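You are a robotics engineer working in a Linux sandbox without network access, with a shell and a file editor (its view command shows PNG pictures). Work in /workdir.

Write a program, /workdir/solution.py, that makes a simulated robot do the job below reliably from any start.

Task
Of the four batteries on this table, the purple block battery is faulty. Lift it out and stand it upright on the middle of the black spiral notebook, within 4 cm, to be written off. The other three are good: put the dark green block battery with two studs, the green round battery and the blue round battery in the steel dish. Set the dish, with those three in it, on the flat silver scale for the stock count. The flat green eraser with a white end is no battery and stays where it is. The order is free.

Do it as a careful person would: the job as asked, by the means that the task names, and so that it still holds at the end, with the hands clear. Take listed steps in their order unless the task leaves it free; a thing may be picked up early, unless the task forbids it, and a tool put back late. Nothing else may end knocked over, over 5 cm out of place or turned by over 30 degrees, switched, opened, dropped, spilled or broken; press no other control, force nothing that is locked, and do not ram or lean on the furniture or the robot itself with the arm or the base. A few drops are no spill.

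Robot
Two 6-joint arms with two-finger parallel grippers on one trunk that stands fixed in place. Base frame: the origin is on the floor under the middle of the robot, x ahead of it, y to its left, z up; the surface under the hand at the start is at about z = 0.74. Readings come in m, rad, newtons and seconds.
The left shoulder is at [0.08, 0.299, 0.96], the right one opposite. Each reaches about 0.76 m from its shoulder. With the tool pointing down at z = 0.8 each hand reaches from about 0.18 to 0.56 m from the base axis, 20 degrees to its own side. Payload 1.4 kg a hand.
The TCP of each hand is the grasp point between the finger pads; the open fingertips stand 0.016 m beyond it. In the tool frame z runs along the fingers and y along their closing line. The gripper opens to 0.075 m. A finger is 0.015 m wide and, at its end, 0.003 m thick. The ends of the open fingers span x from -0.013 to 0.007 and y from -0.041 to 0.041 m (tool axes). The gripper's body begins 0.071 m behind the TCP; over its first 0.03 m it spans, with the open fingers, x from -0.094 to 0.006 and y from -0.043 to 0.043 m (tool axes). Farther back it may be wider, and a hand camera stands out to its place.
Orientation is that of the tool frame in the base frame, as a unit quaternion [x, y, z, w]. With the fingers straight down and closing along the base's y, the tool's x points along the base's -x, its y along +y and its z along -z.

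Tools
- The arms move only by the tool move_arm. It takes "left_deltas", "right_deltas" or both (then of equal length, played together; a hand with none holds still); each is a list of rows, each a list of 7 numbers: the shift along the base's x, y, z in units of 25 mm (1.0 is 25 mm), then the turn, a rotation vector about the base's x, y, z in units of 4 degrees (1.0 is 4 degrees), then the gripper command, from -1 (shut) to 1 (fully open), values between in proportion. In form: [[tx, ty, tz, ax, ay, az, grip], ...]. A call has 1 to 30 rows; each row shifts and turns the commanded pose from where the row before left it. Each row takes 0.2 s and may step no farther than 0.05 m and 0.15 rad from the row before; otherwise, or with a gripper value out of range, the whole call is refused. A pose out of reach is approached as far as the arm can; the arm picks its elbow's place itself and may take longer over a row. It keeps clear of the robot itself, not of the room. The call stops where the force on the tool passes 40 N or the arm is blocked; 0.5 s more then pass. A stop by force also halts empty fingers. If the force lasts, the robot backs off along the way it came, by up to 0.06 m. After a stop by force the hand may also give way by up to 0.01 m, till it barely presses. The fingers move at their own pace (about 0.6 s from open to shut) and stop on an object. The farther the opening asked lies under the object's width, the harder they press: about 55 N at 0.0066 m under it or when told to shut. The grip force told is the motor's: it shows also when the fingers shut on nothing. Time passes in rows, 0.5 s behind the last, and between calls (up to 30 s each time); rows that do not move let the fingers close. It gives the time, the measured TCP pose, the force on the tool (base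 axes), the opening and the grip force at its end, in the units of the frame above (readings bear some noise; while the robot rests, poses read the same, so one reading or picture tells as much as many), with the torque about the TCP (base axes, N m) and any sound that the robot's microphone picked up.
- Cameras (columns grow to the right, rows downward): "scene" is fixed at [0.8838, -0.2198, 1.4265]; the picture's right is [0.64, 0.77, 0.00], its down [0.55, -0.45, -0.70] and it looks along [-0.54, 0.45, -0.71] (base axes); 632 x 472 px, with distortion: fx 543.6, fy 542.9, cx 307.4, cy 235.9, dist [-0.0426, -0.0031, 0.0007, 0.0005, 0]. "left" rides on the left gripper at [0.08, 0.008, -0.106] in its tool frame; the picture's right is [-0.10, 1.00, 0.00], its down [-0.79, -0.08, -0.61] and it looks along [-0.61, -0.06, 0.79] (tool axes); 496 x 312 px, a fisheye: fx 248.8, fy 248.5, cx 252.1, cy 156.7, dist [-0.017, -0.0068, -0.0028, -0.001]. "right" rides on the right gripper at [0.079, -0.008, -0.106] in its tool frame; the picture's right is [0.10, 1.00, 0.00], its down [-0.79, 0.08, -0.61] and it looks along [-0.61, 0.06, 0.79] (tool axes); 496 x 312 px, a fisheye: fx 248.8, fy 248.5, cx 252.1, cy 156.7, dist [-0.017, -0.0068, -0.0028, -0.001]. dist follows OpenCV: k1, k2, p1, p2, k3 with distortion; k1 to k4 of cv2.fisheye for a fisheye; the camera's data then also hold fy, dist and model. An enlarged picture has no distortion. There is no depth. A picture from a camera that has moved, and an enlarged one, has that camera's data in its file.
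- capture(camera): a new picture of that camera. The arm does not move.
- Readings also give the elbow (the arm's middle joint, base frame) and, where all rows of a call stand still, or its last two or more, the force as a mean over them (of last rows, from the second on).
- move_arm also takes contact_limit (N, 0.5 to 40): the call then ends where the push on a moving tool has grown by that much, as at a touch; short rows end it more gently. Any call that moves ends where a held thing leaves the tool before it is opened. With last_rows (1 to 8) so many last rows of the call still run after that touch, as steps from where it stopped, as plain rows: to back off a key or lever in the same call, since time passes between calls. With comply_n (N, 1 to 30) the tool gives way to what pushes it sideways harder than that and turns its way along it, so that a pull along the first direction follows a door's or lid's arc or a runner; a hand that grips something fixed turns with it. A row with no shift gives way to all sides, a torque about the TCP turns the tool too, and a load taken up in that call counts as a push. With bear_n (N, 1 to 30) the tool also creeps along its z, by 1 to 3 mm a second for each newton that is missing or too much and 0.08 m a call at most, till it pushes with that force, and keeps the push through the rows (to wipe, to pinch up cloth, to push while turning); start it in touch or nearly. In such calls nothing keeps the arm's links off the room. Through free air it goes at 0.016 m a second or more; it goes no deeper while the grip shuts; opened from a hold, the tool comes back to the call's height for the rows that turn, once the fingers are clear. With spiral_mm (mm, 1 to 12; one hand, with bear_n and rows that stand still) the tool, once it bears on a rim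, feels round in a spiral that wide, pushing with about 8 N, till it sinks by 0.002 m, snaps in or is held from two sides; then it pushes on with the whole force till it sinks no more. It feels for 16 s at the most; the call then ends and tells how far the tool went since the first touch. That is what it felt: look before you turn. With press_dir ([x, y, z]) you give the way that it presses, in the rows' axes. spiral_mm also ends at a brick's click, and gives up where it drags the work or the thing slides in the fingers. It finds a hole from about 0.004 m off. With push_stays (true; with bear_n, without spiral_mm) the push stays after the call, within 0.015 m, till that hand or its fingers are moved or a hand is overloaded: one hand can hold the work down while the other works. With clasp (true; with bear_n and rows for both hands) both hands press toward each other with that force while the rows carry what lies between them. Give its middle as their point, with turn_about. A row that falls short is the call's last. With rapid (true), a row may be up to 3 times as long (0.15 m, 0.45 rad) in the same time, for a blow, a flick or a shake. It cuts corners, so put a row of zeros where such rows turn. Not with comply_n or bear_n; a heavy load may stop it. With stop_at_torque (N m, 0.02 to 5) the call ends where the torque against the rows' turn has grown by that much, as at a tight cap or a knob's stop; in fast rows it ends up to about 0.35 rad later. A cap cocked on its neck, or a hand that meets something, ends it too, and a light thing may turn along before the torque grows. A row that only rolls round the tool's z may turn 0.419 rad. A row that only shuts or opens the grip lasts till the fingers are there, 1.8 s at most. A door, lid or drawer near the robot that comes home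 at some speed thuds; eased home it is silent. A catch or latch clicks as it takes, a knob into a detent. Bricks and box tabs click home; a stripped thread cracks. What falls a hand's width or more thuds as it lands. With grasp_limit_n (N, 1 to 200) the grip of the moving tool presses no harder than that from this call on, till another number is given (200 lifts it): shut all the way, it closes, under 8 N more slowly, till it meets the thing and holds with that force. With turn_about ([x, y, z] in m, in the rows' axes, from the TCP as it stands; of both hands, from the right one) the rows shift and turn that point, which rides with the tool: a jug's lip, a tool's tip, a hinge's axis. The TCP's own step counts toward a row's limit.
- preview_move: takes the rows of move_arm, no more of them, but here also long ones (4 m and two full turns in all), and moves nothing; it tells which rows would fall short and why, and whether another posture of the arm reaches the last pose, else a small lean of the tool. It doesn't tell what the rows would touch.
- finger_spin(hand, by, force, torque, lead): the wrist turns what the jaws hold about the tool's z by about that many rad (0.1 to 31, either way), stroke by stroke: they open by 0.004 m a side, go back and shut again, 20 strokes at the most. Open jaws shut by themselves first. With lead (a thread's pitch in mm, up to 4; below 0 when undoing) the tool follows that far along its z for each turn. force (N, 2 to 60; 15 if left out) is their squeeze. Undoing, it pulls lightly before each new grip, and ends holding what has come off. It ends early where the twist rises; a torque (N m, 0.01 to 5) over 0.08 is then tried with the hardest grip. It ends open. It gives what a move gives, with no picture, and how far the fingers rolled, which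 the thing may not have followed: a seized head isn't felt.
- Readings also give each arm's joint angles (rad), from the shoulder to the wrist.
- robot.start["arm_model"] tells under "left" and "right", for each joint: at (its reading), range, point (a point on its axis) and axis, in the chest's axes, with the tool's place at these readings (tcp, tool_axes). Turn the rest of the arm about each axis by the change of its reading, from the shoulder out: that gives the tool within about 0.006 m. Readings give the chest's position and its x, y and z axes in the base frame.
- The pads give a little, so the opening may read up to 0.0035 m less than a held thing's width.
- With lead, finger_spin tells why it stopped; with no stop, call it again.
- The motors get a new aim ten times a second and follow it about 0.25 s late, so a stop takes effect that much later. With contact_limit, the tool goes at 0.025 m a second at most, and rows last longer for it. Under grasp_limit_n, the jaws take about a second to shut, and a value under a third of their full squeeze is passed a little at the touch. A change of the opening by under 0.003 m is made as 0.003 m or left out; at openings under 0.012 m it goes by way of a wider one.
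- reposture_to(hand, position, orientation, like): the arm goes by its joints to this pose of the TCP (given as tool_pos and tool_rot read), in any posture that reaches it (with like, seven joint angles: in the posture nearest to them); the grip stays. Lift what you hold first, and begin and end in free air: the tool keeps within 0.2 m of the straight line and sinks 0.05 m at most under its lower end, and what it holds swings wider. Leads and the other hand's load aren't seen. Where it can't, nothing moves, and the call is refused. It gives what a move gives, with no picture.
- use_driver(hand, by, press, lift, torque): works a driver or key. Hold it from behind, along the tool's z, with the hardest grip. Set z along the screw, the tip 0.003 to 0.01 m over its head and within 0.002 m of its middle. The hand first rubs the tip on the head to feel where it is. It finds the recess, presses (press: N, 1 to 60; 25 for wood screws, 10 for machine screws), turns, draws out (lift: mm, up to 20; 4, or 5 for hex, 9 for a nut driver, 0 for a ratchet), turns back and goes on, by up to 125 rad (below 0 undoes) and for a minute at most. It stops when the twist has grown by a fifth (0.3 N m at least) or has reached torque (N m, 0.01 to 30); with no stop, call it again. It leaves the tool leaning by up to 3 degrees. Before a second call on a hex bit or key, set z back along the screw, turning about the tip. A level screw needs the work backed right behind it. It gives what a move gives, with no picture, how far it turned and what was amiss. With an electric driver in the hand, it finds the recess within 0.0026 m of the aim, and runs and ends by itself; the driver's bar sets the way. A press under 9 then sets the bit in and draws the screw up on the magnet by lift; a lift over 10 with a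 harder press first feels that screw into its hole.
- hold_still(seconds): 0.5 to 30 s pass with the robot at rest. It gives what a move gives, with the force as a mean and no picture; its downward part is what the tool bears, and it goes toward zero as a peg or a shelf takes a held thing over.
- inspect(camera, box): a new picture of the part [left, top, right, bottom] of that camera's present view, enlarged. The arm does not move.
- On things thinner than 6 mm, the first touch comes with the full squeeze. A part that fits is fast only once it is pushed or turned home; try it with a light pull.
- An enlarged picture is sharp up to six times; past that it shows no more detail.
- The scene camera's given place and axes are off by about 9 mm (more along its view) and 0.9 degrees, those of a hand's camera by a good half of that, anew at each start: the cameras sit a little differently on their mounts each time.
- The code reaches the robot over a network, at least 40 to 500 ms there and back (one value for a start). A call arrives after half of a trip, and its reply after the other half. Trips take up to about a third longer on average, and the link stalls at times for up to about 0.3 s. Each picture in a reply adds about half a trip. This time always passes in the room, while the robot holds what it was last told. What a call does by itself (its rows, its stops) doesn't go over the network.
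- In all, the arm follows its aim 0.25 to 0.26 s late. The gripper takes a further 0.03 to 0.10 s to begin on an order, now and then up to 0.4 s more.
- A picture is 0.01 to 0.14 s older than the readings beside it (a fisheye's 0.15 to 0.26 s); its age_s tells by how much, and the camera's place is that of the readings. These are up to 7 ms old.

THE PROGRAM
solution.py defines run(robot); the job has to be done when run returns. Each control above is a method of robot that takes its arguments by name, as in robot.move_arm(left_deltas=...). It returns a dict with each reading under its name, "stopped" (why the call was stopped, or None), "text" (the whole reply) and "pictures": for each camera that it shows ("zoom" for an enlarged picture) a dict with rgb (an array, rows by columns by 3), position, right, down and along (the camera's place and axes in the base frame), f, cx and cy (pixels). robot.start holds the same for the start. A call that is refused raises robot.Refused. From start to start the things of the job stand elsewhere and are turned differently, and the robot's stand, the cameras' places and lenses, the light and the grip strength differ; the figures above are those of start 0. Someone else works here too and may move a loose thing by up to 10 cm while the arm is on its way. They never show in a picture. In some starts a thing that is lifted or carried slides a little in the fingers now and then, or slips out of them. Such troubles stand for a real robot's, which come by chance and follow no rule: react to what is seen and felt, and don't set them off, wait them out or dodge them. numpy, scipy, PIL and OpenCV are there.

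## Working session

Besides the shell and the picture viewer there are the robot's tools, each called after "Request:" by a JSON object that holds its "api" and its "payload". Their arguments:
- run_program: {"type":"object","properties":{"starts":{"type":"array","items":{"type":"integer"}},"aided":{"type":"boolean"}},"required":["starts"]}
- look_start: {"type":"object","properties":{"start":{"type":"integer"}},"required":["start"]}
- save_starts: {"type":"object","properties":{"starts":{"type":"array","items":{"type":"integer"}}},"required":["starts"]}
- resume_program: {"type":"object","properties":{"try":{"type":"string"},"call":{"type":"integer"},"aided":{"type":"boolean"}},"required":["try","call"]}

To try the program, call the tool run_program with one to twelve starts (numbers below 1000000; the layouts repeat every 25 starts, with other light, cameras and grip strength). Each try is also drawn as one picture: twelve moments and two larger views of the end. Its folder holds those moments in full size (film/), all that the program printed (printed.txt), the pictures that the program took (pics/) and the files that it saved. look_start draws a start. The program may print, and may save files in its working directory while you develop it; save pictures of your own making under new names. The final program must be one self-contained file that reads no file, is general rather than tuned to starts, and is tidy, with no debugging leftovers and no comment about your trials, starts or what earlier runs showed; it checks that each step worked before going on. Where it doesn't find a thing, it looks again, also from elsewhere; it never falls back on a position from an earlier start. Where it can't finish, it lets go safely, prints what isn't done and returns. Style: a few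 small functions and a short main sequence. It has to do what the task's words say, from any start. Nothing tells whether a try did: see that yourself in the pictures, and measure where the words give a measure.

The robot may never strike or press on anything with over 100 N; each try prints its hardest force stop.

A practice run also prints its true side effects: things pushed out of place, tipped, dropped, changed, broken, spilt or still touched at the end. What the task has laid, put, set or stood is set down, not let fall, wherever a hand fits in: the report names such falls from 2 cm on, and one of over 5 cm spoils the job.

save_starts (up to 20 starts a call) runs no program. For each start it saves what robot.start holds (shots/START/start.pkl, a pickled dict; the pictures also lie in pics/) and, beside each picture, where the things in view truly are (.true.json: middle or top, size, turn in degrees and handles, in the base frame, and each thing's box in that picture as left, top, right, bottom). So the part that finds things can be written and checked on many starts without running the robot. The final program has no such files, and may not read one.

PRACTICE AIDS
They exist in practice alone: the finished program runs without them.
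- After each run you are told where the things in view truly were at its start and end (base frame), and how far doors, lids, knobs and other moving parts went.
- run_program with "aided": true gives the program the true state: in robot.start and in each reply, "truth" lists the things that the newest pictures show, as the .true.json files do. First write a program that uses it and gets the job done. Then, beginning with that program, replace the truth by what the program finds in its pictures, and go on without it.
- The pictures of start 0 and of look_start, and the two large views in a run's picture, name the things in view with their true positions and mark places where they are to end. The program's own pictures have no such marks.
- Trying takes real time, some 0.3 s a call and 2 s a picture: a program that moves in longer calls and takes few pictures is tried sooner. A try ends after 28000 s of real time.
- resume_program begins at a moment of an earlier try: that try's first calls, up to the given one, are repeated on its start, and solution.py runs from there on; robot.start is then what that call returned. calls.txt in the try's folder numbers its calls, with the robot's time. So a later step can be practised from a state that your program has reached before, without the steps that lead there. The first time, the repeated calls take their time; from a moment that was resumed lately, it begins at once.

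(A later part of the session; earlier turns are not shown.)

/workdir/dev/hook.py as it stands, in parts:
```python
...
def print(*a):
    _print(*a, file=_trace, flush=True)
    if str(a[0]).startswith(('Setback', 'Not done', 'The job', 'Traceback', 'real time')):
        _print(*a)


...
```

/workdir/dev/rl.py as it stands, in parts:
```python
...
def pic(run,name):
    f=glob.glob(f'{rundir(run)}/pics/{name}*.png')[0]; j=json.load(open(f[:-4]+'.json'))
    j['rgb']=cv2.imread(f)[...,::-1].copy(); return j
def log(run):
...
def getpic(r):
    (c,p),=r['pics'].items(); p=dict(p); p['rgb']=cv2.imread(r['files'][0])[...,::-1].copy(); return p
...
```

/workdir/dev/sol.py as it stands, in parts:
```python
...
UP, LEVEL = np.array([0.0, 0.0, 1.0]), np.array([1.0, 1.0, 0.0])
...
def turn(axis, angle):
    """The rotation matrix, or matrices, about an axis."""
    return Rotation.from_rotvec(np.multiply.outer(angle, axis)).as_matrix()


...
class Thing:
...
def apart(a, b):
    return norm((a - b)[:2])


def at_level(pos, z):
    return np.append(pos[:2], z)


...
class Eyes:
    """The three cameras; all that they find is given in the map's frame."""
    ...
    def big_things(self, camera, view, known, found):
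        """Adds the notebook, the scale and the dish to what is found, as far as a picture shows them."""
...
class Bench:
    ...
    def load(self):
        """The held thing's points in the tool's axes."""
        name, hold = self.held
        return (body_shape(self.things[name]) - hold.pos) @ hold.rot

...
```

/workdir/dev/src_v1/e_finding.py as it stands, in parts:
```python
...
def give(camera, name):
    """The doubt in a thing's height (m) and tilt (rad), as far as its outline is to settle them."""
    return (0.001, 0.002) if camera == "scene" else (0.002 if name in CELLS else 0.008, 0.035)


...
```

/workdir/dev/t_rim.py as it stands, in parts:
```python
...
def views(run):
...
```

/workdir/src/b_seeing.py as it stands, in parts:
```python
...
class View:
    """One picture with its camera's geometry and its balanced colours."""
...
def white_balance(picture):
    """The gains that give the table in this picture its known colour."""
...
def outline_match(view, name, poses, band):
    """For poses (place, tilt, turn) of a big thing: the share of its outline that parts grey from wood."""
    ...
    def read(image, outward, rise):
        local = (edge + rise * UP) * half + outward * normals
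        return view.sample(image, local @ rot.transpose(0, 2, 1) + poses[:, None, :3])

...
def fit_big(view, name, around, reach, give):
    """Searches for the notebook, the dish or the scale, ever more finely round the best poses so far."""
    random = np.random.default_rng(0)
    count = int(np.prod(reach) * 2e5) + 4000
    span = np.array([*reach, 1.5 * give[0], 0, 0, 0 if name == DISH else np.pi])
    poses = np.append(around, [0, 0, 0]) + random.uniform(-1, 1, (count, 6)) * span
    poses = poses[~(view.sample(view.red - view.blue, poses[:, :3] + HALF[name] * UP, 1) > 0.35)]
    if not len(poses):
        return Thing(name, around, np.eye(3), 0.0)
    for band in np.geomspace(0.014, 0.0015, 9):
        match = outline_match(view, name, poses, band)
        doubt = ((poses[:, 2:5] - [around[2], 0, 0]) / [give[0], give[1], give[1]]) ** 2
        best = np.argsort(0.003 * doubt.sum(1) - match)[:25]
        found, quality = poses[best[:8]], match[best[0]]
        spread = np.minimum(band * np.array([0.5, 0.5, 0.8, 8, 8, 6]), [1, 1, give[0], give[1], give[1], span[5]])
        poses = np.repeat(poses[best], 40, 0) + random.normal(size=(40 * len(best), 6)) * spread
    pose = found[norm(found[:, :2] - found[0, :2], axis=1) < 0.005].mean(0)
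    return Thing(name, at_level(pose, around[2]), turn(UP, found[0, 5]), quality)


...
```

```bash
cd /workdir && cat src/e_finding.py src/f_job.py
```

```text
# ---------------------------------------------------------------- finding

BIG = (NOTEBOOK, SCALE, DISH)
NEARBY = (0.12, 0.12)  # how far from its place in the map a thing is looked for
GIVE = {"scene": (0.001, 0.002), **dict.fromkeys(HANDS, (0.0025, 0.035))}  # a camera's doubt in height and tilt


def floor_at(things, point):
    """The height of the topmost surface at a place."""
    return max([TABLE] + [things[name].surface for name in BIG if name in things and things[name].covers(point)])


def patches(view, colour):
    """Where over the table the picture shows patches of a colour that are about a battery's size."""
    mask = cv2.morphologyEx(view.mask(colour), cv2.MORPH_CLOSE, np.ones((3, 3)))
    _, _, stats, centres = cv2.connectedComponentsWithStats(mask)
    for area, centre in zip(stats[1:, 4], centres[1:]):
        ray = view.ray(centre)
        place = view.at_height(ray, TABLE + 0.015)
        if ray[2] < 0 and all(abs(place - WORK_MIDDLE)[:2] < WORK_REACH):
            if 4e-5 < area * view.pixel_size(place) ** 2 < 4e-3:
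                yield place


def readings_of(view, colour, place, things, camera):
    """How well each small thing of this colour, resting any way, explains the patch at a place."""
    distances, ray = edge_distances(view.mask(colour), 0.003 / view.pixel_size(place)), place - view.origin
    for name in (name for name in COLOUR if COLOUR[name] == colour):
        for rest, yaw in product(resting_turns(name), np.arange(4) * np.pi / 4):
            height = abs(rest[2]) @ HALF[name]
            pos = view.at_height(ray, floor_at(things, view.at_height(ray, TABLE + 0.01 + height)) + height)
            fit = fit_small(view, distances, Thing(name, pos, turn(UP, yaw) @ rest), GIVE[camera])
            yield studs_first(view, fit, things.get(name)) if name in BLOCKS else fit


def is_like(thing, other):
    """Whether a thing is about where, and rests as, it was expected."""
    return other is not None and apart(thing.pos, other.pos) < 0.05 and abs(thing.pos - other.pos)[2] < 0.003


def explains(view, thing, fit):
    """Whether a thing already accounts for the patch of colour to which another one was fitted."""
    sight = view.at_height(fit.pos - view.origin, np.linspace(thing.bottom, thing.top, 12)[:, None])
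    return COLOUR[thing.name] == COLOUR[fit.name] and thing.distance(sight, hollow=False).min() < 0.002


class Eyes:
    """The three cameras; all that they find is given in the map's frame."""

    def __init__(self, robot, arms):
        self.robot, self.arms, pictures = robot, arms, robot.start["pictures"]
        self.gains = {camera: white_balance(picture) for camera, picture in pictures.items()}
        self.brightest = {hand: pictures[hand]["rgb"].max(2) for hand in HANDS}
        self.mount = {hand: np.zeros(3) for hand in HANDS}

    def view_of(self, camera, picture):
        shift = self.arms.offset[camera] + self.arms.pose(camera)[1] @ self.mount[camera] if camera in HANDS else 0
        return View(picture, self.gains[camera], shift)

    def capture(self, camera):
        picture = self.robot.capture(camera=camera)["pictures"][camera]
        if camera in HANDS and self.arms.gap(camera) > OPEN - 0.002:
            self.brightest[camera] = np.maximum(self.brightest[camera], picture["rgb"].max(2))
            stated = View(picture, shift=self.arms.offset[camera])
            error = mount_error(stated, self.brightest[camera], *self.arms.pose(camera))
            self.mount[camera] = self.mount[camera] if error is None else error
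        return self.view_of(camera, picture)

    def enlarge(self, camera, view, place, radius):
        half = min(radius / view.pixel_size(place), view.size[1] / 2)
        middle = np.clip(view.project(place), half, view.size - half)
        box = np.r_[middle - half, middle + half].astype(int).tolist()
        return self.view_of(camera, self.robot.inspect(camera=camera, box=box)["pictures"]["zoom"])

    def small_things(self, camera, view, things, near=WORK_MIDDLE, within=1.0):
        """The batteries and the eraser that a picture shows near a place, each told by its enlarged outline."""
        fits, zooms, found = [], [], {}
        for colour in ("green", "blue", "purple"):
            for place in (place for place in patches(view, colour) if apart(place, near) < within):
                zoom = next((zoom for zoom in zooms if zoom.shows(place, 0.035)), None)
                if zoom is None:
                    zoom = self.enlarge(camera, view, place, 0.06)
                    zooms.append(zoom)
                fits += readings_of(zoom, colour, place, things, camera)
        trust = 0.1 if camera in HANDS else 0  # in what the map says
        for fit in sorted(fits, key=lambda fit: -fit.match - trust * is_like(fit, things.get(fit.name))):
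            if fit.match > 0.55 and not any(explains(view, thing, fit) for thing in found.values()):
                found.setdefault(fit.name, fit)
        return found

    def big_things(self, camera, view, known, found):
        """Adds the notebook, the scale and the dish to what is found, as far as a picture shows them."""
        for name in (name for name in BIG if name not in found):
            fits = [fit_big(view, name, WORK_MIDDLE + UP * HALF[name], WORK_REACH, GIVE[camera])]
            if name == DISH and SCALE in found:
                fits.append(fit_big(view, name, found[SCALE].middle + UP * HALF[name], (0.08, 0.08), GIVE[camera]))
            best = max(fits, key=lambda fit: fit.match - 10 * abs(floor_at(found, fit.pos) - fit.bottom))
            if best.match > 0.3:
                found[name] = facing(view, best, known.get(name)) if name == SCALE else best


# ---------------------------------------------------------------- the job

LOOKOUTS = {"left": (0.4, -0.3, -1.0), "right": (1.0, 0.3, -0.4)}  # headings from the shoulder
TRIES = 10


class Bench:
    """The robot at its table, with the map of the things on it."""

    def __init__(self, robot):
        self.arms = Arms(robot)
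        self.eyes = Eyes(robot, self.arms)
        self.things = {}
        self.landmarks = []  # the things that the scene camera has placed in the map
        self.held = None
        self.fallen = set()  # things that slipped and are to be taken up once more, wherever they have landed

    def cameras(self):
        """Gets the cameras ready, one after the other: the scene's, then the hands' from several lookouts."""
        self.arms.park(self.things.values())
        yield "scene"
        for hand in HANDS:
            for heading in LOOKOUTS[hand]:
                self.arms.park(self.things.values(), but=hand)
                self.arms.opening[hand] = OPEN
                pos = self.arms.shoulder(hand) + turn(UP, heading) @ [0.3, 0, 0.02]
                self.arms.travel(hand, pos, turn(UP, heading) @ DOWN, self.things.values())
                yield hand

    def survey(self):
        """Maps the table anew. What was seen in the dish, and is not seen outside, is still behind its wall."""
        found = {}
        for camera in self.cameras():
            view = self.eyes.capture(camera)
            self.eyes.big_things(camera, view, self.things, found)
            small = {name: thing for name, thing in self.things.items() if name not in BIG}
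            found = {**self.eyes.small_things(camera, view, {**small, **found}), **found}
            if camera == "scene":
                self.landmarks = list(found)
            if DISH in found and DISH in self.things:
                carried = moved(self.things, replace(found[DISH], rot=self.things[DISH].rot))
                found.update({name: carried[name] for name in contents(self.things)
                              if name not in found or name in contents(found) and found[name].match < 0.85})
            if all(name in found for name in (*GOAL, *BIG)):
                break
        self.things = found

    def look_around(self, hand, name, mark):
        """The named thing, a landmark and the small things near them, as far as the hand's camera shows them."""
        view = self.eyes.capture(hand)
        seen = self.eyes.small_things(hand, view, self.things, self.things[name].pos, 0.14)
        view.hide(self.hand_outlines(hand))
        for big in {name, mark.name} & set(BIG):
            before = self.things[big]
            seen[big] = replace(fit_big(view, big, before.pos, NEARBY, GIVE[hand]), rot=before.rot)
        seen = {it.name: it for it in seen.values() if it.match > (0.25 if it.name in (name, mark.name) else 0.8)}
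        if name not in seen:
            raise Setback(f"the {hand} hand's camera does not show the {name}")
        return seen

    def line_up(self, hand, name):
        """Corrects the arm's offset by its view of a landmark; a great surprise is checked by a survey."""
        mark = self.things[name if name in self.landmarks else GOAL[name]]
        seen = self.look_around(hand, name, mark)
        surprise = (mark.pos - seen.get(mark.name, mark).pos) * LEVEL
        if norm(surprise) > 0.025:
            self.survey()
            if mark.name in self.things and apart(self.things[mark.name].pos, mark.pos) < 0.01:
                self.arms.correct(hand, surprise)
            raise Setback(f"the {mark.name} is {norm(surprise) * 100:.0f} cm from where it was expected")
        self.arms.correct(hand, surprise)
        self.things.update({other: replace(thing, pos=thing.pos + surprise) for other, thing in seen.items()})

    def look_closely(self, hand, name):
        """Corrects the offset once more, by an enlarged picture from just above a battery."""
        thing = self.things[name]
        zoom = self.eyes.enlarge(hand, self.eyes.capture(hand), thing.pos, 0.04)
        distances = edge_distances(zoom.mask(COLOUR[name]), 0.003 / zoom.pixel_size(thing.pos))
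        seen = fit_small(zoom, distances, thing, GIVE[hand])
        if seen.match < 0.45 or apart(seen.pos, thing.pos) > 0.025:
            raise Setback(f"the {name} is not between the fingers")
        self.arms.correct(hand, thing.pos - seen.pos)
        self.things[name] = replace(seen, pos=thing.pos)

    def hand_outlines(self, hand):
        """The points of each finger, of the gripper's body and of a held thing, in the map."""
        shape = hand_shape(self.arms.gap(hand))[:66]
        parts = [np.vstack([half, half * [1, 0, 1] + [0, side * self.arms.gap(hand) / 2, 0]])
                 for side in (-1, 1) for half in [shape[shape[:, 1] * side > 0]]]
        parts += [shape[shape[:, 2] < -0.045]] + ([self.load()] if self.held else [])
        return [placed(part, *self.arms.pose(hand)) for part in parts]

    def load(self):
        """The held thing's points in the tool's axes."""
        name, hold = self.held
        return (body_shape(self.things[name]) - hold.pos) @ hold.rot

    def has_grip(self):
        hold = self.held[1]
        return 0.4 * hold.width < self.arms.gap(hold.hand) < hold.width + 0.004

    def grip_pose(self, name, hold):
        return hold.at(self.things[name].pos, self.things[name].rot)

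    def approach(self, name, plan):
        """Brings a hand to above a thing, and plans anew with what it sees from there."""
        for _ in range(3):
            hand, (pos, rot) = plan.hold.hand, self.grip_pose(name, plan.hold)
            self.arms.opening[hand] = OPEN
            self.arms.travel(hand, pos - 0.1 * rot[:, 2] * LEVEL, rot, self.things.values())
            self.line_up(hand, name)
            plan = choose(self.arms, self.things, name, [hand])
            if plan is None:
                raise Setback(f"from close by there is no safe way to take the {name}")
            new_pos, new_rot = self.grip_pose(name, plan.hold)
            if apart(new_pos, pos) < 0.03 and (new_rot * rot).sum() > 2.9:
                break
        return plan

    def grip(self, name, hold):
        """Lowers the open fingers round a thing, to the touch if it lies flat, and shuts them."""
        arms, hand, low = self.arms, hold.hand, is_low(self.things[name])
        arms.opening[hand], above = hold.gap, self.things[name].top + 0.032
        for allowed in (0.007, 0.011, 0.02):
            pos, rot = self.grip_pose(name, hold)
            arms.hover(hand, at_level(pos, above), rot, 0.004)
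            arms.lower(hand, at_level(pos, above), rot)
            (self.line_up if name == DISH else self.look_closely)(hand, name)
            pos, rot = self.grip_pose(name, hold)
            arms.hover(hand, at_level(pos, above - 0.006), rot, 0.002)
            arms.lower(hand, pos + 0.006 * low * UP, rot)
            if low:
                arms.touch(hand, pos[2] - 0.03)
            if arms.height(hand) < pos[2] + allowed:
                self.held = name, hold
                arms.set_fingers(hand, 0)
                if self.has_grip():
                    return
                self.release()
                raise Setback(f"the fingers did not close on the {name}")
            arms.rise(hand, above)
        raise Setback(f"the fingers do not get down round the {name}")

    def carry(self, spot):
        """Takes the held thing to above a spot."""
        name, hold = self.held
        pos, rot = hold.at(spot.pos, spot.rot)
        above = self.arms.travel(hold.hand, pos, rot, others(self.things, name), self.load())
        self.arms.hover(hold.hand, above, rot, 0.003)
        self.things = moved(self.things, replace(spot, pos=spot.pos + self.arms.pose(hold.hand)[0] - pos))
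        if not self.has_grip():
            raise Setback(f"the {name} has slipped from the fingers")

    def aim_battery(self, goal):
        """Finds the goal once more, with the camera of the hand that is above it."""
        name, hold = self.held
        view = self.eyes.capture(hold.hand)
        view.hide(self.hand_outlines(hold.hand))
        seen = fit_big(view, goal.name, goal.pos, NEARBY, GIVE[hold.hand])
        if seen.match < 0.2:
            raise Setback(f"the {hold.hand} hand's camera does not show the {goal.name}")
        self.things = {**moved(self.things, replace(seen, rot=goal.rot)), name: self.things[name]}

    def aim_dish(self, goal):
        """Finds the carried dish and the scale under it with the scene camera, since the dish fills the hand's view."""
        hand, view = self.held[1].hand, self.eyes.capture("scene")
        expected = self.things[DISH].pos - DISH_DROOP * UP
        dish = fit_big(view, DISH, expected, (0.04, 0.04), (0.001, 0.08))
        if dish.match > 0.45:
            self.arms.correct(hand, dish.pos - expected)
        view.hide(self.hand_outlines(hand))
        scale = fit_big(view, SCALE, goal.pos, NEARBY, GIVE["scene"])
        if scale.match > 0.25 and apart(scale.pos, goal.pos) > 0.015:
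            self.things[SCALE] = facing(view, scale, goal)

    def aim(self, goal):
        """Looks at the goal once more, and gives the held thing's spot on it."""
        name, hold = self.held
        (self.aim_dish if name == DISH else self.aim_battery)(goal)
        for plan in plans(self.arms, self.things, name, self.things[goal.name], [replace(hold, cost=0)]):
            return plan.spot
        raise Setback(f"there is no room for the {name} on the {goal.name}")

    def set_down(self, spot):
        """Lowers the held thing till it is borne. Tells how much higher than expected that was."""
        hold = self.held[1]
        pos, rot = hold.at(spot.pos, spot.rot)
        self.arms.lower(hold.hand, pos + 0.012 * UP, rot)
        self.arms.touch(hold.hand, pos[2] - 0.06)
        self.things = moved(self.things, spot)
        return self.arms.height(hold.hand) - pos[2]

    def release(self):
        (name, hold), self.held = self.held, None
        self.arms.set_fingers(hold.hand, release_gap(self.things[name], max(self.arms.gap(hold.hand), hold.width)))
        self.arms.rise(hold.hand, TABLE + 0.11)

    def look_into_dish(self, hand):
        """Notes from above how the batteries lie in the dish, whose wall may hide them from the scene camera."""
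        self.arms.set_fingers(hand, OPEN)
        view = self.eyes.capture(hand)
        self.things.update(self.eyes.small_things(hand, view, self.things, self.things[DISH].pos, 0.1))

    def transfer(self, plan):
        """Takes a thing to its goal, or to a place on the table from where that is easier."""
        name = plan.spot.name
        hold, spot, goal, _ = self.approach(name, plan)
        self.fallen.discard(name)
        self.grip(name, hold)
        self.carry(spot)
        if goal:
            spot = self.aim(goal)
            self.carry(spot)
        if self.set_down(spot) > 0.02 and name in GOOD and goal:
            raise Setback(f"the {name} has not come down on the dish's floor")
        self.release()
        if name in GOOD and goal:
            self.look_into_dish(hold.hand)

    def let_go(self):
        """Frees the hand after a setback: what it still holds is set down, on the bare table if it can be."""
        if not self.held:
            return
        name, hold = self.held
        if self.has_grip():
            with suppress(Setback, StopIteration):
                spot = next(plans(self.arms, self.things, name, None, [replace(hold, cost=0)])).spot
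                self.carry(spot)
                self.set_down(spot)
        lost = not self.has_grip()
        if not lost:
            self.arms.touch(hold.hand, TABLE)
        self.release()
        if lost:
            self.fallen.add(name)
        if lost and name != DISH:
            del self.things[name]


def is_done(things, name):
    if name not in things or GOAL[name] not in things:
        return False
    thing, goal = things[name], things[GOAL[name]]
    if goal.name == DISH:
        return name in contents(things)
    return thing.rot[2, 2] > 0.9 and apart(thing.pos, goal.middle) < 0.03


def next_plan(bench, tries):
    """A plan for a thing that is not yet in its place: awkward batteries wait for the others, and the dish for all."""
    for group in ((PURPLE, *GOOD), (DISH,)):
        names = [name for name in group if {name, GOAL[name]} <= bench.things.keys()
                 and (name in bench.fallen or not is_done(bench.things, name)) and tries[name] < TRIES]
        options = [plan for plan in (choose(bench.arms, bench.things, name) for name in names) if plan]
        if options:
            return min(options, key=lambda plan: max(plan.cost, 5))
    return None


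def run(robot):
    bench, tries = Bench(robot), dict.fromkeys(GOAL, 0)
    for _ in range(len(GOAL) * TRIES):
        try:
            bench.let_go()
            bench.survey()
            plan = next_plan(bench, tries)
            if plan is None:
                break
            tries[plan.spot.name] += 1
            bench.transfer(plan)
        except Exception as setback:  # whatever went wrong, the hand is freed and the table surveyed anew
            print("Setback:", setback)
            bench.arms.note_failure()
    with suppress(Setback, robot.Refused):
        bench.let_go()
    left = [f"the {name} is not seen on or in the {GOAL[name]}" for name in GOAL if not is_done(bench.things, name)]
    print("Not done: " + "; ".join(left) if left else "The job is done.")
```

```bash
cd /workdir && cat dev/ed.py dev/build.sh dev/hook.py dev/t_rim.py dev/t_rim2.py dev/t_plan.py; ls runs | tail -40
```

```text
def sub(p,a,b,n=1):
    s=open(p).read(); assert a in s,(p,a); open(p,'w').write(s.replace(a,b) if n==0 else s.replace(a,b,n))
def cut(p,a,b,new):
    s=open(p).read(); i=s.index(a); j=s.index(b,i) if b else len(s); open(p,'w').write(s[:i]+new+s[j:])
A,B,C,D,E,F=['/workdir/src/'+n for n in('a_things.py','b_seeing.py','c_planning.py','d_arms.py','e_finding.py','f_job.py')]
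H='/workdir/dev/hook.py'
#!/bin/bash
cd /workdir; cat src/[a-z]_*.py > dev/sol.py
if [ "$1" = debug ]; then cat dev/sol.py dev/hook.py > solution.py; echo "SABOTAGE = [$2]" >> solution.py; elif [ "$1" = final ]; then cp dev/sol.py solution.py; fi


# ================================================================ development hook
import pickle, time, traceback
_run, LOG = run, []
np.set_printoptions(precision=4, suppress=True, linewidth=200)


_trace, _print = open('trace.txt', 'w'), print


def print(*a):
    _print(*a, file=_trace, flush=True)
    if str(a[0]).startswith(('Setback', 'Not done', 'The job', 'Traceback', 'real time')):
        _print(*a)


def _desc(t):
    tilt = '' if abs(t.rot[2, 2]) > .9 else ' LYING z=%s' % t.rot[:, 2].round(1)
    tilt += ' UPSIDE DOWN' * bool(t.rot[2, 2] < -.5)
    return '%s %s yaw %.0f m %.2f%s' % (t.name, t.pos.round(4), np.degrees(np.arctan2(t.rot[1, 0], t.rot[0, 0])), t.match, tilt)


class _Spy:
    def __init__(s, robot):
        s.r, s.start, s.Refused, s.n = robot, robot.start, robot.Refused, 0

    def __getattr__(s, name):
        def call(**k):
            r = getattr(s.r, name)(**k); s.n += 1
            LOG.append((name, k, {a: b for a, b in r.items() if a != 'pictures'}, {c: {a: b for a, b in p.items() if a != 'rgb'} for c, p in (r.get('pictures') or {}).items()}))
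            if name == 'move_arm':
                h = 'left' if 'left_deltas' in k else 'right'; d = np.array(k[h + '_deltas'])
                print('  #%d %s n=%d d=%s g=%.2f %s-> t=%.1f %s F%s gap %.4f %s %s' % (s.n, h[0], len(d), (d[:, :3].sum(0) * 25).round(1), d[-1, 6], k.get('contact_limit', 'B' * ('bear_n' in k)), r['clock'], r[h + '_tool_pos'], r[h + '_force'], r[h + '_finger_gap'], (r['stopped'] or '').replace('the force on the tool changed by as much as was asked; the commanded pose now lies on the row\'s line, as far along as the tool got', 'limit'), 'OUT OF REACH' if 'out of reach' in r['text'] else ''))
            else:
                print('  #%d %s %s' % (s.n, name, k))
                if name == 'capture' and 'truth' in r:
                    print('      TRUE', '; '.join('%s %s t%s' % (t['name'].split()[0], t['centre'], t.get('tilt')) for t in r['truth'] if 'size' in t and 'centre' in t))
            return r
        return call


def _wrap(cls, name, after):
    f = getattr(cls, name)
    def g(self, *a, **k):
        r = f(self, *a, **k); after(self, r, *a); return r
    setattr(cls, name, g)


def _show(title, things):
    print(title); [print('     ', _desc(t)) for t in things.values()]


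_wrap(Bench, 'survey', lambda b, r: _show('SURVEY offset %s' % b.arms.offset, b.things))
_wrap(Bench, 'line_up', lambda b, r, h, n: print('LINE UP', _desc(b.things[n]), 'offset', b.arms.offset[h], 'mount', b.eyes.mount[h]))
_wrap(Bench, 'look_closely', lambda b, r, h, n: print('CLOSE', _desc(b.things[n]), 'offset', b.arms.offset[h]))
_wrap(Bench, 'aim', lambda b, r, g: print('AIM', _desc(b.things[g.name]), 'was', g.pos, '->', _desc(r), 'offset', b.arms.offset[b.held[1].hand], 'held at', b.things[b.held[0]].pos))
_wrap(Bench, 'set_down', lambda b, r, s: print('SET DOWN miss %.4f' % r, 'xy', b.arms.pose(b.held[1].hand)[0] - b.held[1].at(s.pos, s.rot)[0]))
_wrap(Bench, 'grip', lambda b, r, n, h: print('GRIPPED', n, 'err', b.arms.pose(h.hand)[0] - h.at(b.things[n].pos, b.things[n].rot)[0]))
_wrap(Eyes, 'small_things', lambda e, r, c, *a: _show('  seen by ' + c, r))


def _loud(name):
    f = getattr(Bench, name)
    def g(self, *a):
        try:
            return f(self, *a)
        except Setback:
            raise
        except Exception:
            print(traceback.format_exc()); raise
    setattr(Bench, name, g)


for _n in ('survey', 'transfer', 'let_go'):
    _loud(_n)
_choose = choose


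def choose(arms, things, name, hands=HANDS):
    t0 = time.process_time(); plan = _choose(arms, things, name, hands); t = things[name]
    if plan is None:
        print('NO PLAN', name); return None
    hold, spot, goal, cost = plan
    pos, rot = hold.at(t.pos, t.rot); p2, r2 = hold.at(spot.pos, spot.rot)
    print('PLAN', name, hold.hand, 'pos', pos, 'z', rot[:, 2].round(2), 'y', rot[:, 1].round(2), 'gap %.3f' % hold.gap, '->', p2, 'z', r2[:, 2].round(2), 'y', r2[:, 1].round(2), goal and goal.name, 'cost %.1f' % cost, '%.1fs' % (time.process_time() - t0))
    return plan


def run(robot):
    t0 = time.time()
    if SABOTAGE and isinstance(SABOTAGE[0], list):
        SABOTAGE[:] = SABOTAGE[int(abs(robot.start['right_tool_pos'][1]) * 1e4) % len(SABOTAGE)]
        _print('sabotage', SABOTAGE)
    pickle.dump({**robot.start, 'pictures': {c: {a: b for a, b in p.items() if a != 'rgb'} for c, p in robot.start['pictures'].items()}}, open('start.pkl', 'wb'))
    try:
        _run(_Spy(robot))
    except Exception:
        print(traceback.format_exc())
    print('real time %.0f s, cpu %.0f s' % (time.time() - t0, time.process_time()))
    pickle.dump(LOG, open('log.pkl', 'wb'))


_carry = Bench.carry


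def _sabotage(self, spot):
    name, hold = self.held
    _carry(self, spot)
    if name in SABOTAGE:
        SABOTAGE.remove(name)
        pos, rot = self.arms.pose(hold.hand)
        if name in BLOCKS:
            self.arms.head_for(hold.hand, pos, rot @ turn([0, 1, 0], -0.6 if pos[0] * 1e4 % 2 < 1 else 0.5))
        self.arms.set_fingers(hold.hand, 0.05)
        self.arms.set_fingers(hold.hand, 0)
        raise Setback('sabotage ' + name)


Bench.carry = _sabotage
_small = Eyes.small_things


def _blind(self, camera, *a):
    found = _small(self, camera, *a)
    return {n: t for n, t in found.items() if camera != 'scene' or 'blind ' + n not in SABOTAGE}


Eyes.small_things = _blind
"""t_rim.py run call...: the dish's fit in a hand's picture."""
from rl import *
import re,inspect
src=inspect.getsource(S.fit_big).replace('def fit_big','def fit_pose').replace('return Thing(name, at_level(pose, around[2]), turn(UP, found[0, 5]), quality)','return pose, quality'); exec(src,S.__dict__)
vec=lambda s:np.array(s.split(),float)
def views(run):
    L=log(run); gains={c:S.white_balance(pic(run,'000_'+c)) for c in('left','right')}
    for line in open(rundir(run)+'/trace.txt'):
        m=re.match(r'  #(\d+) capture',line)
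        if m: i=int(m.group(1))
        m=re.match(r'LINE UP dish \[(.*?)\].*offset \[(.*?)\] mount \[(.*?)\]',line)
        if m:
            n,k,r=L[i-1]; h=k['camera']; p=getpic(r); last=L[i-2][2]; R=S.Rotation.from_quat(last[h+'_tool_rot']).as_matrix()
            v=S.View(p,gains[h],R@vec(m.group(3))); pos=np.array(last[h+'_tool_pos'])
            sh=S.hand_shape(last[h+'_finger_gap'])[:66]; parts=[np.vstack([half,half*[1,0,1]+[0,side*last[h+'_finger_gap']/2,0]]) for side in(-1,1) for half in[sh[sh[:,1]*side>0]]]+[sh[sh[:,2]<-0.045]]
            v.hide([S.placed(q,pos,R) for q in parts])
            yield i,h,p,v,vec(m.group(1))-vec(m.group(2)),pos,R,L
if __name__=='__main__':
  ims=[]
  for run in sys.argv[1:]:
    for i,h,p,v,c,pos,R,L in views(run):
        im=cv2.resize(p['rgb'],None,fx=2,fy=2,interpolation=cv2.INTER_CUBIC)
        for give,col in((S.GIVE[h],(255,0,0)),((0.012,0.06),(0,0,255))):
            pose,q=S.fit_pose(v,S.DISH,c,S.NEARBY,give); print(run,i,give,(pose-np.r_[c,0,0,0]).round(4),round(q,2))
            pts=(S.ring(60)+S.UP)*S.HALF[S.DISH]@S.Rotation.from_rotvec(pose[3:]*S.LEVEL).as_matrix().T+pose[:3]
            for u in v.project(pts): cv2.circle(im,tuple(((u+.5)*2).astype(int).tolist()),2,col,-1)
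        u=v.project(c).astype(int)*2; x=np.clip(u[0]-250,0,992-500); im=im[:460,x:x+500].copy(); cv2.putText(im,f'{run} {i}',(3,15),0,.5,(255,0,0),1); ims.append(im)
  sheet(ims,3)
"""Reference fits of the dish in the hands' pictures (heavy search), saved for tests."""
from t_rim import *
from multiprocessing import Pool
def heavy(v,c):
    rnd=np.random.default_rng(1); P=np.r_[c,0,0,0]+rnd.uniform(-1,1,(6000,6))*[.03,.03,.025,.12,.12,0]
    edge,nor=S.perimeter(True); half=np.array(S.HALF[S.DISH]); grey=np.clip((0.44-v.red+v.blue)/0.24,0,1)
    def score(P,band):
        rot=S.Rotation.from_rotvec(P[:,3:]*S.LEVEL).as_matrix()
        rd=lambda o:v.sample(grey,((edge+S.UP)*half+o*nor)@rot.transpose(0,2,1)+P[:,None,:3])
        return np.nan_to_num(rd(-band)*(1-rd(band))).mean(1)
    for band in np.geomspace(.008,.001,14):
        m=score(P,band)+S.outline_match(v,S.DISH,P,band)*.5-0.003*(((P[:,2:5]-[c[2],0,0])/[.012,.06,.06])**2).sum(1); b=np.argsort(-m)[:60]; best=P[b[:10]].mean(0)
        P=np.repeat(P[b],40,0)+rnd.normal(size=(2400,6))*band*np.array([.6,.6,.8,6,6,0])
    return best,score(best[None],.0015)[0]
def job(run):
    return [(run,i,*heavy(v,c)) for i,h,p,v,c,pos,R,L in views(run)]
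if __name__=='__main__':
    runs=[r.split('/')[-1] for r in sorted(glob.glob('/workdir/runs/01[2-5]*'))]
    ref={(r,i):(p,q) for x in Pool(2).map(job,runs) for r,i,p,q in x}
    pickle.dump(ref,open('rim_ref.pkl','wb')); print(len(ref))
    a=np.array([np.r_[p[2]-0.761,p[3:5],q] for p,q in ref.values()]); print(np.percentile(a,[0,5,25,50,75,95,100],axis=0).round(3))
from common import *
import sol as S, time, sys
np.set_printoptions(precision=3,suppress=True,linewidth=200)
NM={'notebook':S.NOTEBOOK,'bench scale':S.SCALE,'steel parts dish':S.DISH,'purple nine volt battery':S.PURPLE,'green nine volt battery':S.GREEN_BLOCK,'eraser':S.ERASER}
def true_things(T):
    out={}; cells=list(S.CELLS)
    for t in T:
        n=cells.pop() if t['name']=='aa battery' else NM.get(t['name'])
        if n:
            yaw=0 if n==S.SCALE else np.radians(t['yaw']); p=np.array(t['centre']); p[2]=S.TABLE+S.HALF[n][2]
            out[n]=S.Thing(n,p,S.turn(S.UP,yaw))
    return out
class R: pass
def simulate(b):
    tries=dict.fromkeys(S.GOAL,0); line=''
    while True:
        plan=S.next_plan(b,tries)
        if not plan: break
        hold,spot,goal,cost=plan; n=spot.name; tries[n]+=1; th=b.things
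        t=th[n]; pos,rot=hold.at(t.pos,t.rot); p2,r2=hold.at(spot.pos,spot.rot); sh=b.arms.shoulder(hold.hand)
        rm=S.room([o for o in th.values() if o is not t],S.placed(S.hand_shape(hold.gap),pos,rot))
        rm2=S.room(S.others(th,n),S.placed(S.hand_shape(S.release_gap(t,hold.width)),p2,r2),spot.bottom)
        line+=f' |{"".join(w[0] for w in n.split()[:2])} {hold.hand[0]}{"" if goal else " RELAY"} {np.degrees(np.arccos(min(1,-rot[2,2]))):.0f}° w{hold.width*1e3:.0f}+{(hold.gap-hold.width)*1e3:.0f} rm{rm*1e3:.0f}/{rm2*1e3:.0f} c{cost:.1f}'
        b.things=S.moved(th,spot)
    return line+''.join(' FAIL '+n for n in S.GOAL if not S.is_done(b.things,n))
def bench(s):
    r=R(); r.start=load(s); b=R(); b.arms=S.Arms(r); b.things=true_things(truth(s))
    b.arms.pose=lambda h:(np.array([0,1.,1]),np.eye(3)); return b
if __name__=='__main__':
  for s in range(int(sys.argv[1]),int(sys.argv[2])):
    t0=time.time(); print(f'{s:2d}'+simulate(bench(s)),'%.0fs'%(time.time()-t0),flush=True)
012_start107
012_start108
012_start110
012_start113
012_start118
012_start120
012_start121
012_start123
013_start126
013_start129
013_start131
013_start134
013_start135
013_start137
013_start138
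013_start140
014_start201
014_start204
014_start206
014_start209
014_start211
014_start212
014_start214
014_start215
014_start216
014_start217
014_start219
014_start222
015_start224
015_start225
015_start227
015_start228
015_start230
015_start232
015_start233
015_start235
015_start237
015_start238
015_start243
015_start245
```

```bash
cd /workdir && cat dev/t_big.py dev/t_dish.py dev/common.py dev/rl.py dev/story.sh; cp -r src dev/src_v2
```

```text
from common import *
import sol as S, time, sys
np.set_printoptions(precision=1,suppress=True,linewidth=200)
NM={'notebook':S.NOTEBOOK,'bench scale':S.SCALE,'steel parts dish':S.DISH}
for s in range(int(sys.argv[1]),int(sys.argv[2])):
    p=dict(load(s)['pictures']['scene']); T=truth(s); x,e=fit_boxes(p,T)
    R=Rot.from_rotvec(x[:3]).as_matrix()@camR(p); p['position']=p['position']+x[3:]; p['right'],p['down'],p['along']=R.T
    v=S.View(p,S.white_balance(p)); line=f'{s:2d}'; t0=time.time()
    for t in T:
        if t['name'] in NM:
            n=NM[t['name']]; f=S.fit_big(v,n,S.WORK_MIDDLE+S.UP*S.HALF[n],S.WORK_REACH,(1e-4,1e-3))
            if n==S.SCALE: f=S.facing(v,f,None)
            yaw=np.degrees(np.arctan2(f.rot[1,0],f.rot[0,0]))
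            dy=yaw if n==S.SCALE else (yaw-t['yaw']+90)%180-90
            line+=f' | {n[:5]} {f.match:.2f} {(f.pos-t["centre"])[:2]*1000}'+(f' {dy:.0f}' if n!=S.DISH else '')
    print(line,'%.1fs'%(time.time()-t0))
from rl import *
import time
class Rb: pass
for run in sys.argv[1:]:
    L=log(run); g=S.white_balance(pic(run,'000_scene')); seen=set(); last=None
    for i,(n,k,r) in enumerate(L):
        if n=='move_arm': last=r
        if n!='capture' or k['camera']!='scene': continue
        T={t['name']:t for t in r['truth']}
        if 'steel parts dish' not in T or 'bench scale pan' not in T: continue
        d=T['steel parts dish']; c=np.array(d['centre']); sc=np.array(T['bench scale pan']['top'])-[.018,0,0]
        key=tuple((c*100).round())
        if key in seen or c[2]>.785: continue
        seen.add(key)
        v=S.View(getpic(r),g); found={}; t0=time.time(); S.Eyes.big_things(None,'scene',v,{},found)
        f=found.get(S.DISH); s=found.get(S.SCALE)
        print(run,i+1,'z',c[2],'dish',f and ((f.pos-c)[:2]*1e3).round(),f and round(f.match,2),'scale',s and ((s.pos-sc)[:2]*1e3).round(),s and round(s.match,2),'%.1fs'%(time.time()-t0))
import pickle,json,numpy as np,cv2
from scipy.spatial.transform import Rotation as Rot
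from scipy.optimize import least_squares
def load(s): return pickle.load(open(f'/workdir/shots/{s}/start.pkl','rb'))
def truth(s,c='scene'): return json.load(open(f'/workdir/shots/{s}/pics/000_{c}.true.json'))['things']
def camR(p):
    R=np.array([p['right'],p['down'],p['along']],float).T
    u,_,v=np.linalg.svd(R); return u@v
def project(p,P,R=None,pos=None):
    R=camR(p) if R is None else R; pos=np.array(p['position']) if pos is None else pos
    c=(np.asarray(P)-pos)@R
    m=p.get('model')
    if m=='fisheye':
        r=np.hypot(c[...,0],c[...,1]); t=np.arctan2(r,c[...,2]); k=p['dist']
        td=t*(1+k[0]*t**2+k[1]*t**4+k[2]*t**6+k[3]*t**8)
        xy=c[...,:2]*(td/np.maximum(r,1e-9))[...,None]
    else:
        xy=c[...,:2]/c[...,2:]
        if m:
            k1,k2,p1,p2,k3=p['dist']; x,y=xy[...,0],xy[...,1]; r2=x*x+y*y
            g=1+k1*r2+k2*r2**2+k3*r2**3
            xy=np.stack([x*g+2*p1*x*y+p2*(r2+2*x*x),y*g+p1*(r2+2*y*y)+2*p2*x*y],-1)
    return xy*[p['f'],p.get('fy',p['f'])]+[p['cx'],p['cy']]
def model_pts(t):
    n=t['name']; s=np.array(t['size']); a=np.linspace(0,2*np.pi,48,endpoint=False)
    if n=='aa battery':
        P=np.vstack([np.c_[np.full(48,x),.0072*np.cos(a),.0072*np.sin(a)] for x in(-.025,.0245)])
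    elif 'dish' in n:
        P=np.vstack([np.c_[r*np.cos(a),r*np.sin(a),np.full(48,z)] for r,z in((.074,.021),(.062,-.021))])
    else:
        if 'nine' in n: s=np.array([.026,.017,.045])
        g=np.array([[x,y,z] for x in(-1,1) for y in(-1,1) for z in(-1,1)])*s/2
        if 'nine' in n: g[:,2]-=.0015
        if n=='bench scale':
            r=.018; g=np.vstack([np.c_[np.sign(np.cos(a+.01))*(s[0]/2-r)+r*np.cos(a),np.sign(np.sin(a+.01))*(s[1]/2-r)+r*np.sin(a),np.full(48,z)] for z in(-.005,.009)])
        t2=np.linspace(0,1,9)[:,None,None,None]
        P=g if len(g)>8 else (g[:,None]*t2+g[None]*(1-t2)).reshape(-1,3)
    return Rot.from_euler('z',t['yaw'],degrees=True).apply(P)+t['centre']
def fit_boxes(p,things):
    things=[t for t in things if 'size' in t and 'centre' in t and 'box' in t]
    M=[model_pts(t) for t in things]; R0=camR(p); p0=np.array(p['position'])
    def res(x):
        R=Rot.from_rotvec(x[:3]).as_matrix()@R0; out=[]
        for t,P in zip(things,M):
            uv=project(p,P,R,p0+x[3:]); b=np.array(t['box'],float)+[-.5,-.5,-.5,-.5]
            out+=list(np.r_[uv.min(0),uv.max(0)]-b)
        return np.r_[out,x[:3]/.2,x[3:]/.03]
    x=least_squares(res,np.zeros(6),loss='soft_l1',f_scale=2,x_scale=.01).x
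    s=least_squares(res,x,loss='cauchy',f_scale=.7,x_scale=.01)
    return s.x,np.median(abs(s.fun[:-6]))
"""Helpers to look at a logged run."""
import sys,glob,json,pickle,numpy as np,cv2
import sol as S
np.set_printoptions(precision=4,suppress=True,linewidth=200)
def rundir(n): return glob.glob(f"/workdir/runs/{n}" if "_" in str(n) else f"/workdir/runs/{int(n):03d}_*")[0]
def pic(run,name):
    f=glob.glob(f'{rundir(run)}/pics/{name}*.png')[0]; j=json.load(open(f[:-4]+'.json'))
    j['rgb']=cv2.imread(f)[...,::-1].copy(); return j
def log(run):
    L=pickle.load(open(rundir(run)+'/log.pkl','rb')); files=sorted(f for f in glob.glob(rundir(run)+'/pics/*.png') if '/000_' not in f); k=0; out=[]
    for name,kw,r,pics in L:
        r=dict(r)
        if pics:
            r['files']=[]
            for c in pics: r['files'].append(files[k]); k+=1
            r['pics']=pics
        out.append((name,kw,r))
    return out
def getpic(r):
    (c,p),=r['pics'].items(); p=dict(p); p['rgb']=cv2.imread(r['files'][0])[...,::-1].copy(); return p
def sheet(ims,cols,out='/workdir/dev/v.png'):
    h=max(i.shape[0] for i in ims); w=max(i.shape[1] for i in ims); rows=(len(ims)+cols-1)//cols
    M=np.zeros((rows*h,cols*w,3),np.uint8)
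    for k,i in enumerate(ims): M[k//cols*h:k//cols*h+i.shape[0],k%cols*w:k%cols*w+i.shape[1]]=i
    cv2.imwrite(out,M[...,::-1])
#!/bin/bash
# story.sh run word: the map entries, plans and setbacks that concern one thing
awk -v w="$2" '/^SURVEY/{s="SURVEY";next} /seen by/{s=$3;next} /^  #/{c=$1;s=""} /^      [a-z]/&&$0~w{sub(/^ */,"");l=c" "s": "$0} /^(PLAN|LINE UP|CLOSE|GRIPPED|NO PLAN)/&&$0~w||/^(Setback|SET DOWN)/{l=$0} l{gsub(/ battery/,"",l);gsub(/  +/," ",l);sub(/offset.*/,"",l);print l;l=""}' /workdir/runs/$1/trace.txt | sed -E 's/ y \[[^]]*\]//g'
```

```bash
cd /workdir/dev && cat > t_rim3.py <<'EOF'
"""Compare fit_big settings in hand views with the reference fits."""
from t_rim import *
from multiprocessing import Pool
import time
ref=pickle.load(open('rim_ref.pkl','rb'))
base=inspect.getsource(S.fit_big).replace('return Thing(name, at_level(pose, around[2]), turn(UP, found[0, 5]), quality)','return pose, quality').replace('return Thing(name, around, np.eye(3), 0.0)','return np.r_[around,0,0,0],0')
def variant(name,*subs):
    s=base.replace('def fit_big','def '+name)
    for a,b in subs:
        assert a in s,a; s=s.replace(a,b)
    exec(s,S.__dict__); return getattr(S,name)
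tilt=('1.5 * give[0], 0, 0, 0 if','1.5 * give[0], give[1], give[1], 0 if')
more=('0.0015, 9)','0.0015, 14)')
V={'now':(variant('v0'),(0.0025,0.035)),
   'g8':(variant('v1'),(0.008,0.05)),
   'g8 tilt':(variant('v2',tilt),(0.008,0.05)),
   'g8 tilt more':(variant('v3',tilt,more),(0.008,0.05)),
   'g10 more':(variant('v4',more),(0.010,0.06)),
   'g10 tilt more':(variant('v5',tilt,more),(0.010,0.06)),
   }
def job(run):
    out=[]
    for i,h,p,v,c,pos,R,L in views(run):
        if (run,i) not in ref: continue
        row=[]
        for k,(f,g) in V.items():
            pose,q=f(v,S.DISH,c+[.012,-.01,0],S.NEARBY,g); row.append([S.apart(pose[:3],ref[run,i][0][:3]),q])
        out.append((run,i,row))
    return out
if __name__=='__main__':
    runs=sorted({r for r,i in ref}); res=[x for y in Pool(2).map(job,runs) for x in y]
    a=np.array([r[2] for r in res])
    for j,k in enumerate(V):
        print(f'{k:16s}',(np.percentile(a[:,j,0],[50,75,90,95,100])*1e3).round(1),np.percentile(a[:,j,1],[0,5,50]).round(2),[(r[0][-3:],r[1],round(r[2][j][0]*1e3)) for r in res if r[2][j][0]>.005])
EOF
bash build.sh; time python3 t_rim3.py
```

```text
now              [ 1.1  2.8  4.9  8.5 29. ] [0.5  0.62 0.73] [('107', 179, 6), ('120', 231, 7), ('120', 236, 29), ('216', 185, 5), ('227', 374, 6), ('245', 204, 25), ('245', 210, 13), ('245', 221, 17), ('245', 243, 6), ('245', 248, 18)]
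g8               [ 1.3  3.1  4.8  5.6 17.6] [0.59 0.64 0.73] [('108', 175, 7), ('120', 236, 12), ('131', 575, 5), ('138', 296, 5), ('227', 374, 5), ('243', 209, 7), ('243', 215, 5), ('245', 221, 18), ('245', 248, 12)]
g8 tilt          [ 1.3  3.2  4.6  5.3 11.2] [0.58 0.64 0.73] [('108', 175, 7), ('219', 238, 6), ('227', 374, 5), ('243', 209, 7), ('243', 215, 7), ('245', 243, 5), ('245', 248, 11)]
g8 tilt more     [1.1 2.9 4.6 5.7 9.9] [0.59 0.63 0.73] [('108', 175, 7), ('131', 575, 5), ('227', 374, 5), ('238', 178, 6), ('243', 209, 7), ('243', 215, 6), ('245', 243, 6), ('245', 248, 10)]
g10 more         [ 1.3  3.   4.7  5.5 32.3] [0.59 0.64 0.73] [('108', 175, 7), ('224', 264, 32), ('227', 374, 5), ('243', 209, 7), ('243', 215, 6), ('245', 243, 5), ('245', 248, 11)]
g10 tilt more    [ 1.2  2.7  4.9  6.9 35.6] [0.59 0.63 0.73] [('108', 175, 7), ('131', 575, 5), ('224', 264, 36), ('227', 374, 5), ('238', 178, 5), ('243', 209, 7), ('243', 215, 7), ('245', 221, 18), ('245', 248, 11)]
real	2m22.619s
user	4m10.884s
sys	0m16.400s
```

```bash
cd /workdir/dev && python3 - <<'EOF'
s=open('t_rim3.py').read()
i=s.index("V={"); j=s.index("def job")
s=s[:i]+'''om=inspect.getsource(S.outline_match)
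for w in (7,5):
    exec(om.replace('def outline_match','def om%d'%w).replace('0.9 * np.minimum(line','0.%d * np.minimum(line'%w),S.__dict__)
w7=('outline_match(','om7('); w5=('outline_match(','om5(')
V={'g8 tilt w7':(variant('v2',tilt,w7),(0.008,0.05)),
   'g8 tilt more w7':(variant('v3',tilt,more,w7),(0.008,0.05)),
   'g8 tilt w5':(variant('v4',tilt,w5),(0.008,0.05)),
   'g8 tilt more w5':(variant('v5',tilt,more,w5),(0.008,0.05)),
   'g8 w7':(variant('v6',w7),(0.008,0.05)),
   }
'''+s[j:]
open('t_rim3.py','w').write(s)
EOF
time python3 t_rim3.py
```

```text
g8 tilt w7       [0.3 0.5 1.4 1.9 5.5] [0.55 0.59 0.69] [('131', 575, 5)]
g8 tilt more w7  [0.3 0.5 0.8 1.4 6.4] [0.56 0.59 0.69] [('108', 175, 6), ('131', 575, 5)]
g8 tilt w5       [0.3 0.5 0.7 0.8 1.1] [0.54 0.57 0.68] []
g8 tilt more w5  [ 0.3  0.4  0.6  0.6 89.5] [0.24 0.57 0.68] [('230', 185, 90)]
g8 w7            [0.3 0.5 1.2 1.6 4.6] [0.56 0.58 0.69] []
real	1m49.946s
user	3m14.128s
sys	0m13.832s
```

```bash
cd /workdir/dev && cat > t_dish2.py <<'EOF'
"""Scene fits of the dish (on table, on the scale) for several line weights."""
from rl import *
import inspect
from multiprocessing import Pool
om=inspect.getsource(S.outline_match)
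W=(9,7,6)
def job(run):
    L=log(run); g=S.white_balance(pic(run,'000_scene')); seen=set(); out=[]
    for i,(n,k,r) in enumerate(L):
        if n!='capture' or k['camera']!='scene' or 'truth' not in r: continue
        T={t['name']:t for t in r['truth']}
        if 'steel parts dish' not in T or 'bench scale pan' not in T: continue
        c=np.array(T['steel parts dish']['centre']); key=tuple((c*100).round())
        if key in seen: continue
        seen.add(key); v=S.View(getpic(r),g); row=[]
        for w in W:
            exec(om.replace('0.9 * np.minimum(line','0.%d * np.minimum(line'%w),S.__dict__)
            if c[2]>.785:
                f=S.fit_big(v,S.DISH,c+[.012,-.01,0],(.04,.04),(.001,.08))
            else:
                found={}; S.Eyes.big_things(None,'scene',v,{},found); f=found.get(S.DISH)
            row.append([*(f.pos-c)[:2],f.match] if f else [9,9,0])
        out.append((run,i,c[2],np.array(row)))
    return out
if __name__=='__main__':
    runs=[r.split('/')[-1] for r in sorted(glob.glob('/workdir/runs/01[1-3]*'))]
    res=[x for y in Pool(2).map(job,runs) for x in y]
    for name,lo,hi in(('table',0,.77),('scale',.77,.785),('air',.785,2)):
        R=[r for r in res if lo<r[2]<=hi]; a=np.array([r[3] for r in R]); print(name,len(R))
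        for j,w in enumerate(W):
            d=np.linalg.norm(a[:,j,:2]-a[:,0,:2],axis=1); e=np.linalg.norm(a[:,j,:2],axis=1)
            print('  w',w,'err',(np.percentile(e,[50,90,100])*1e3).round(1),'diff',(np.percentile(d,[50,90,100])*1e3).round(1),'match',np.percentile(a[:,j,2],[0,10,50,100]).round(2))
EOF
time python3 t_dish2.py
```

```text
table 29
  w 9 err [15.1 19.7 26.4] diff [0. 0. 0.] match [0.58 0.62 0.69 0.79]
  w 7 err [14.9 19.7 26.8] diff [0.3 1.  1.8] match [0.51 0.57 0.62 0.75]
  w 6 err [14.9 19.8 26.7] diff [0.6 1.4 1.6] match [0.48 0.55 0.61 0.75]
scale 26
  w 9 err [16.1 21.6 26.3] diff [0. 0. 0.] match [0.6  0.65 0.74 0.81]
  w 7 err [16.2 22.9 60.8] diff [ 0.5  5.9 43.2] match [0.33 0.49 0.59 0.65]
  w 6 err [   18.6  6383.3 12727.9] diff [    3.   6371.8 12741.4] match [0.   0.17 0.5  0.58]
air 24
  w 9 err [14.8 23.3 26.3] diff [0. 0. 0.] match [0.55 0.62 0.73 0.85]
  w 7 err [14.8 23.3 25.5] diff [1.1 3.  4.3] match [0.44 0.51 0.59 0.66]
  w 6 err [15.2 23.5 46.7] diff [ 2.1  4.  40. ] match [0.27 0.46 0.54 0.59]
real	3m15.024s
user	5m41.772s
sys	0m22.635s
```

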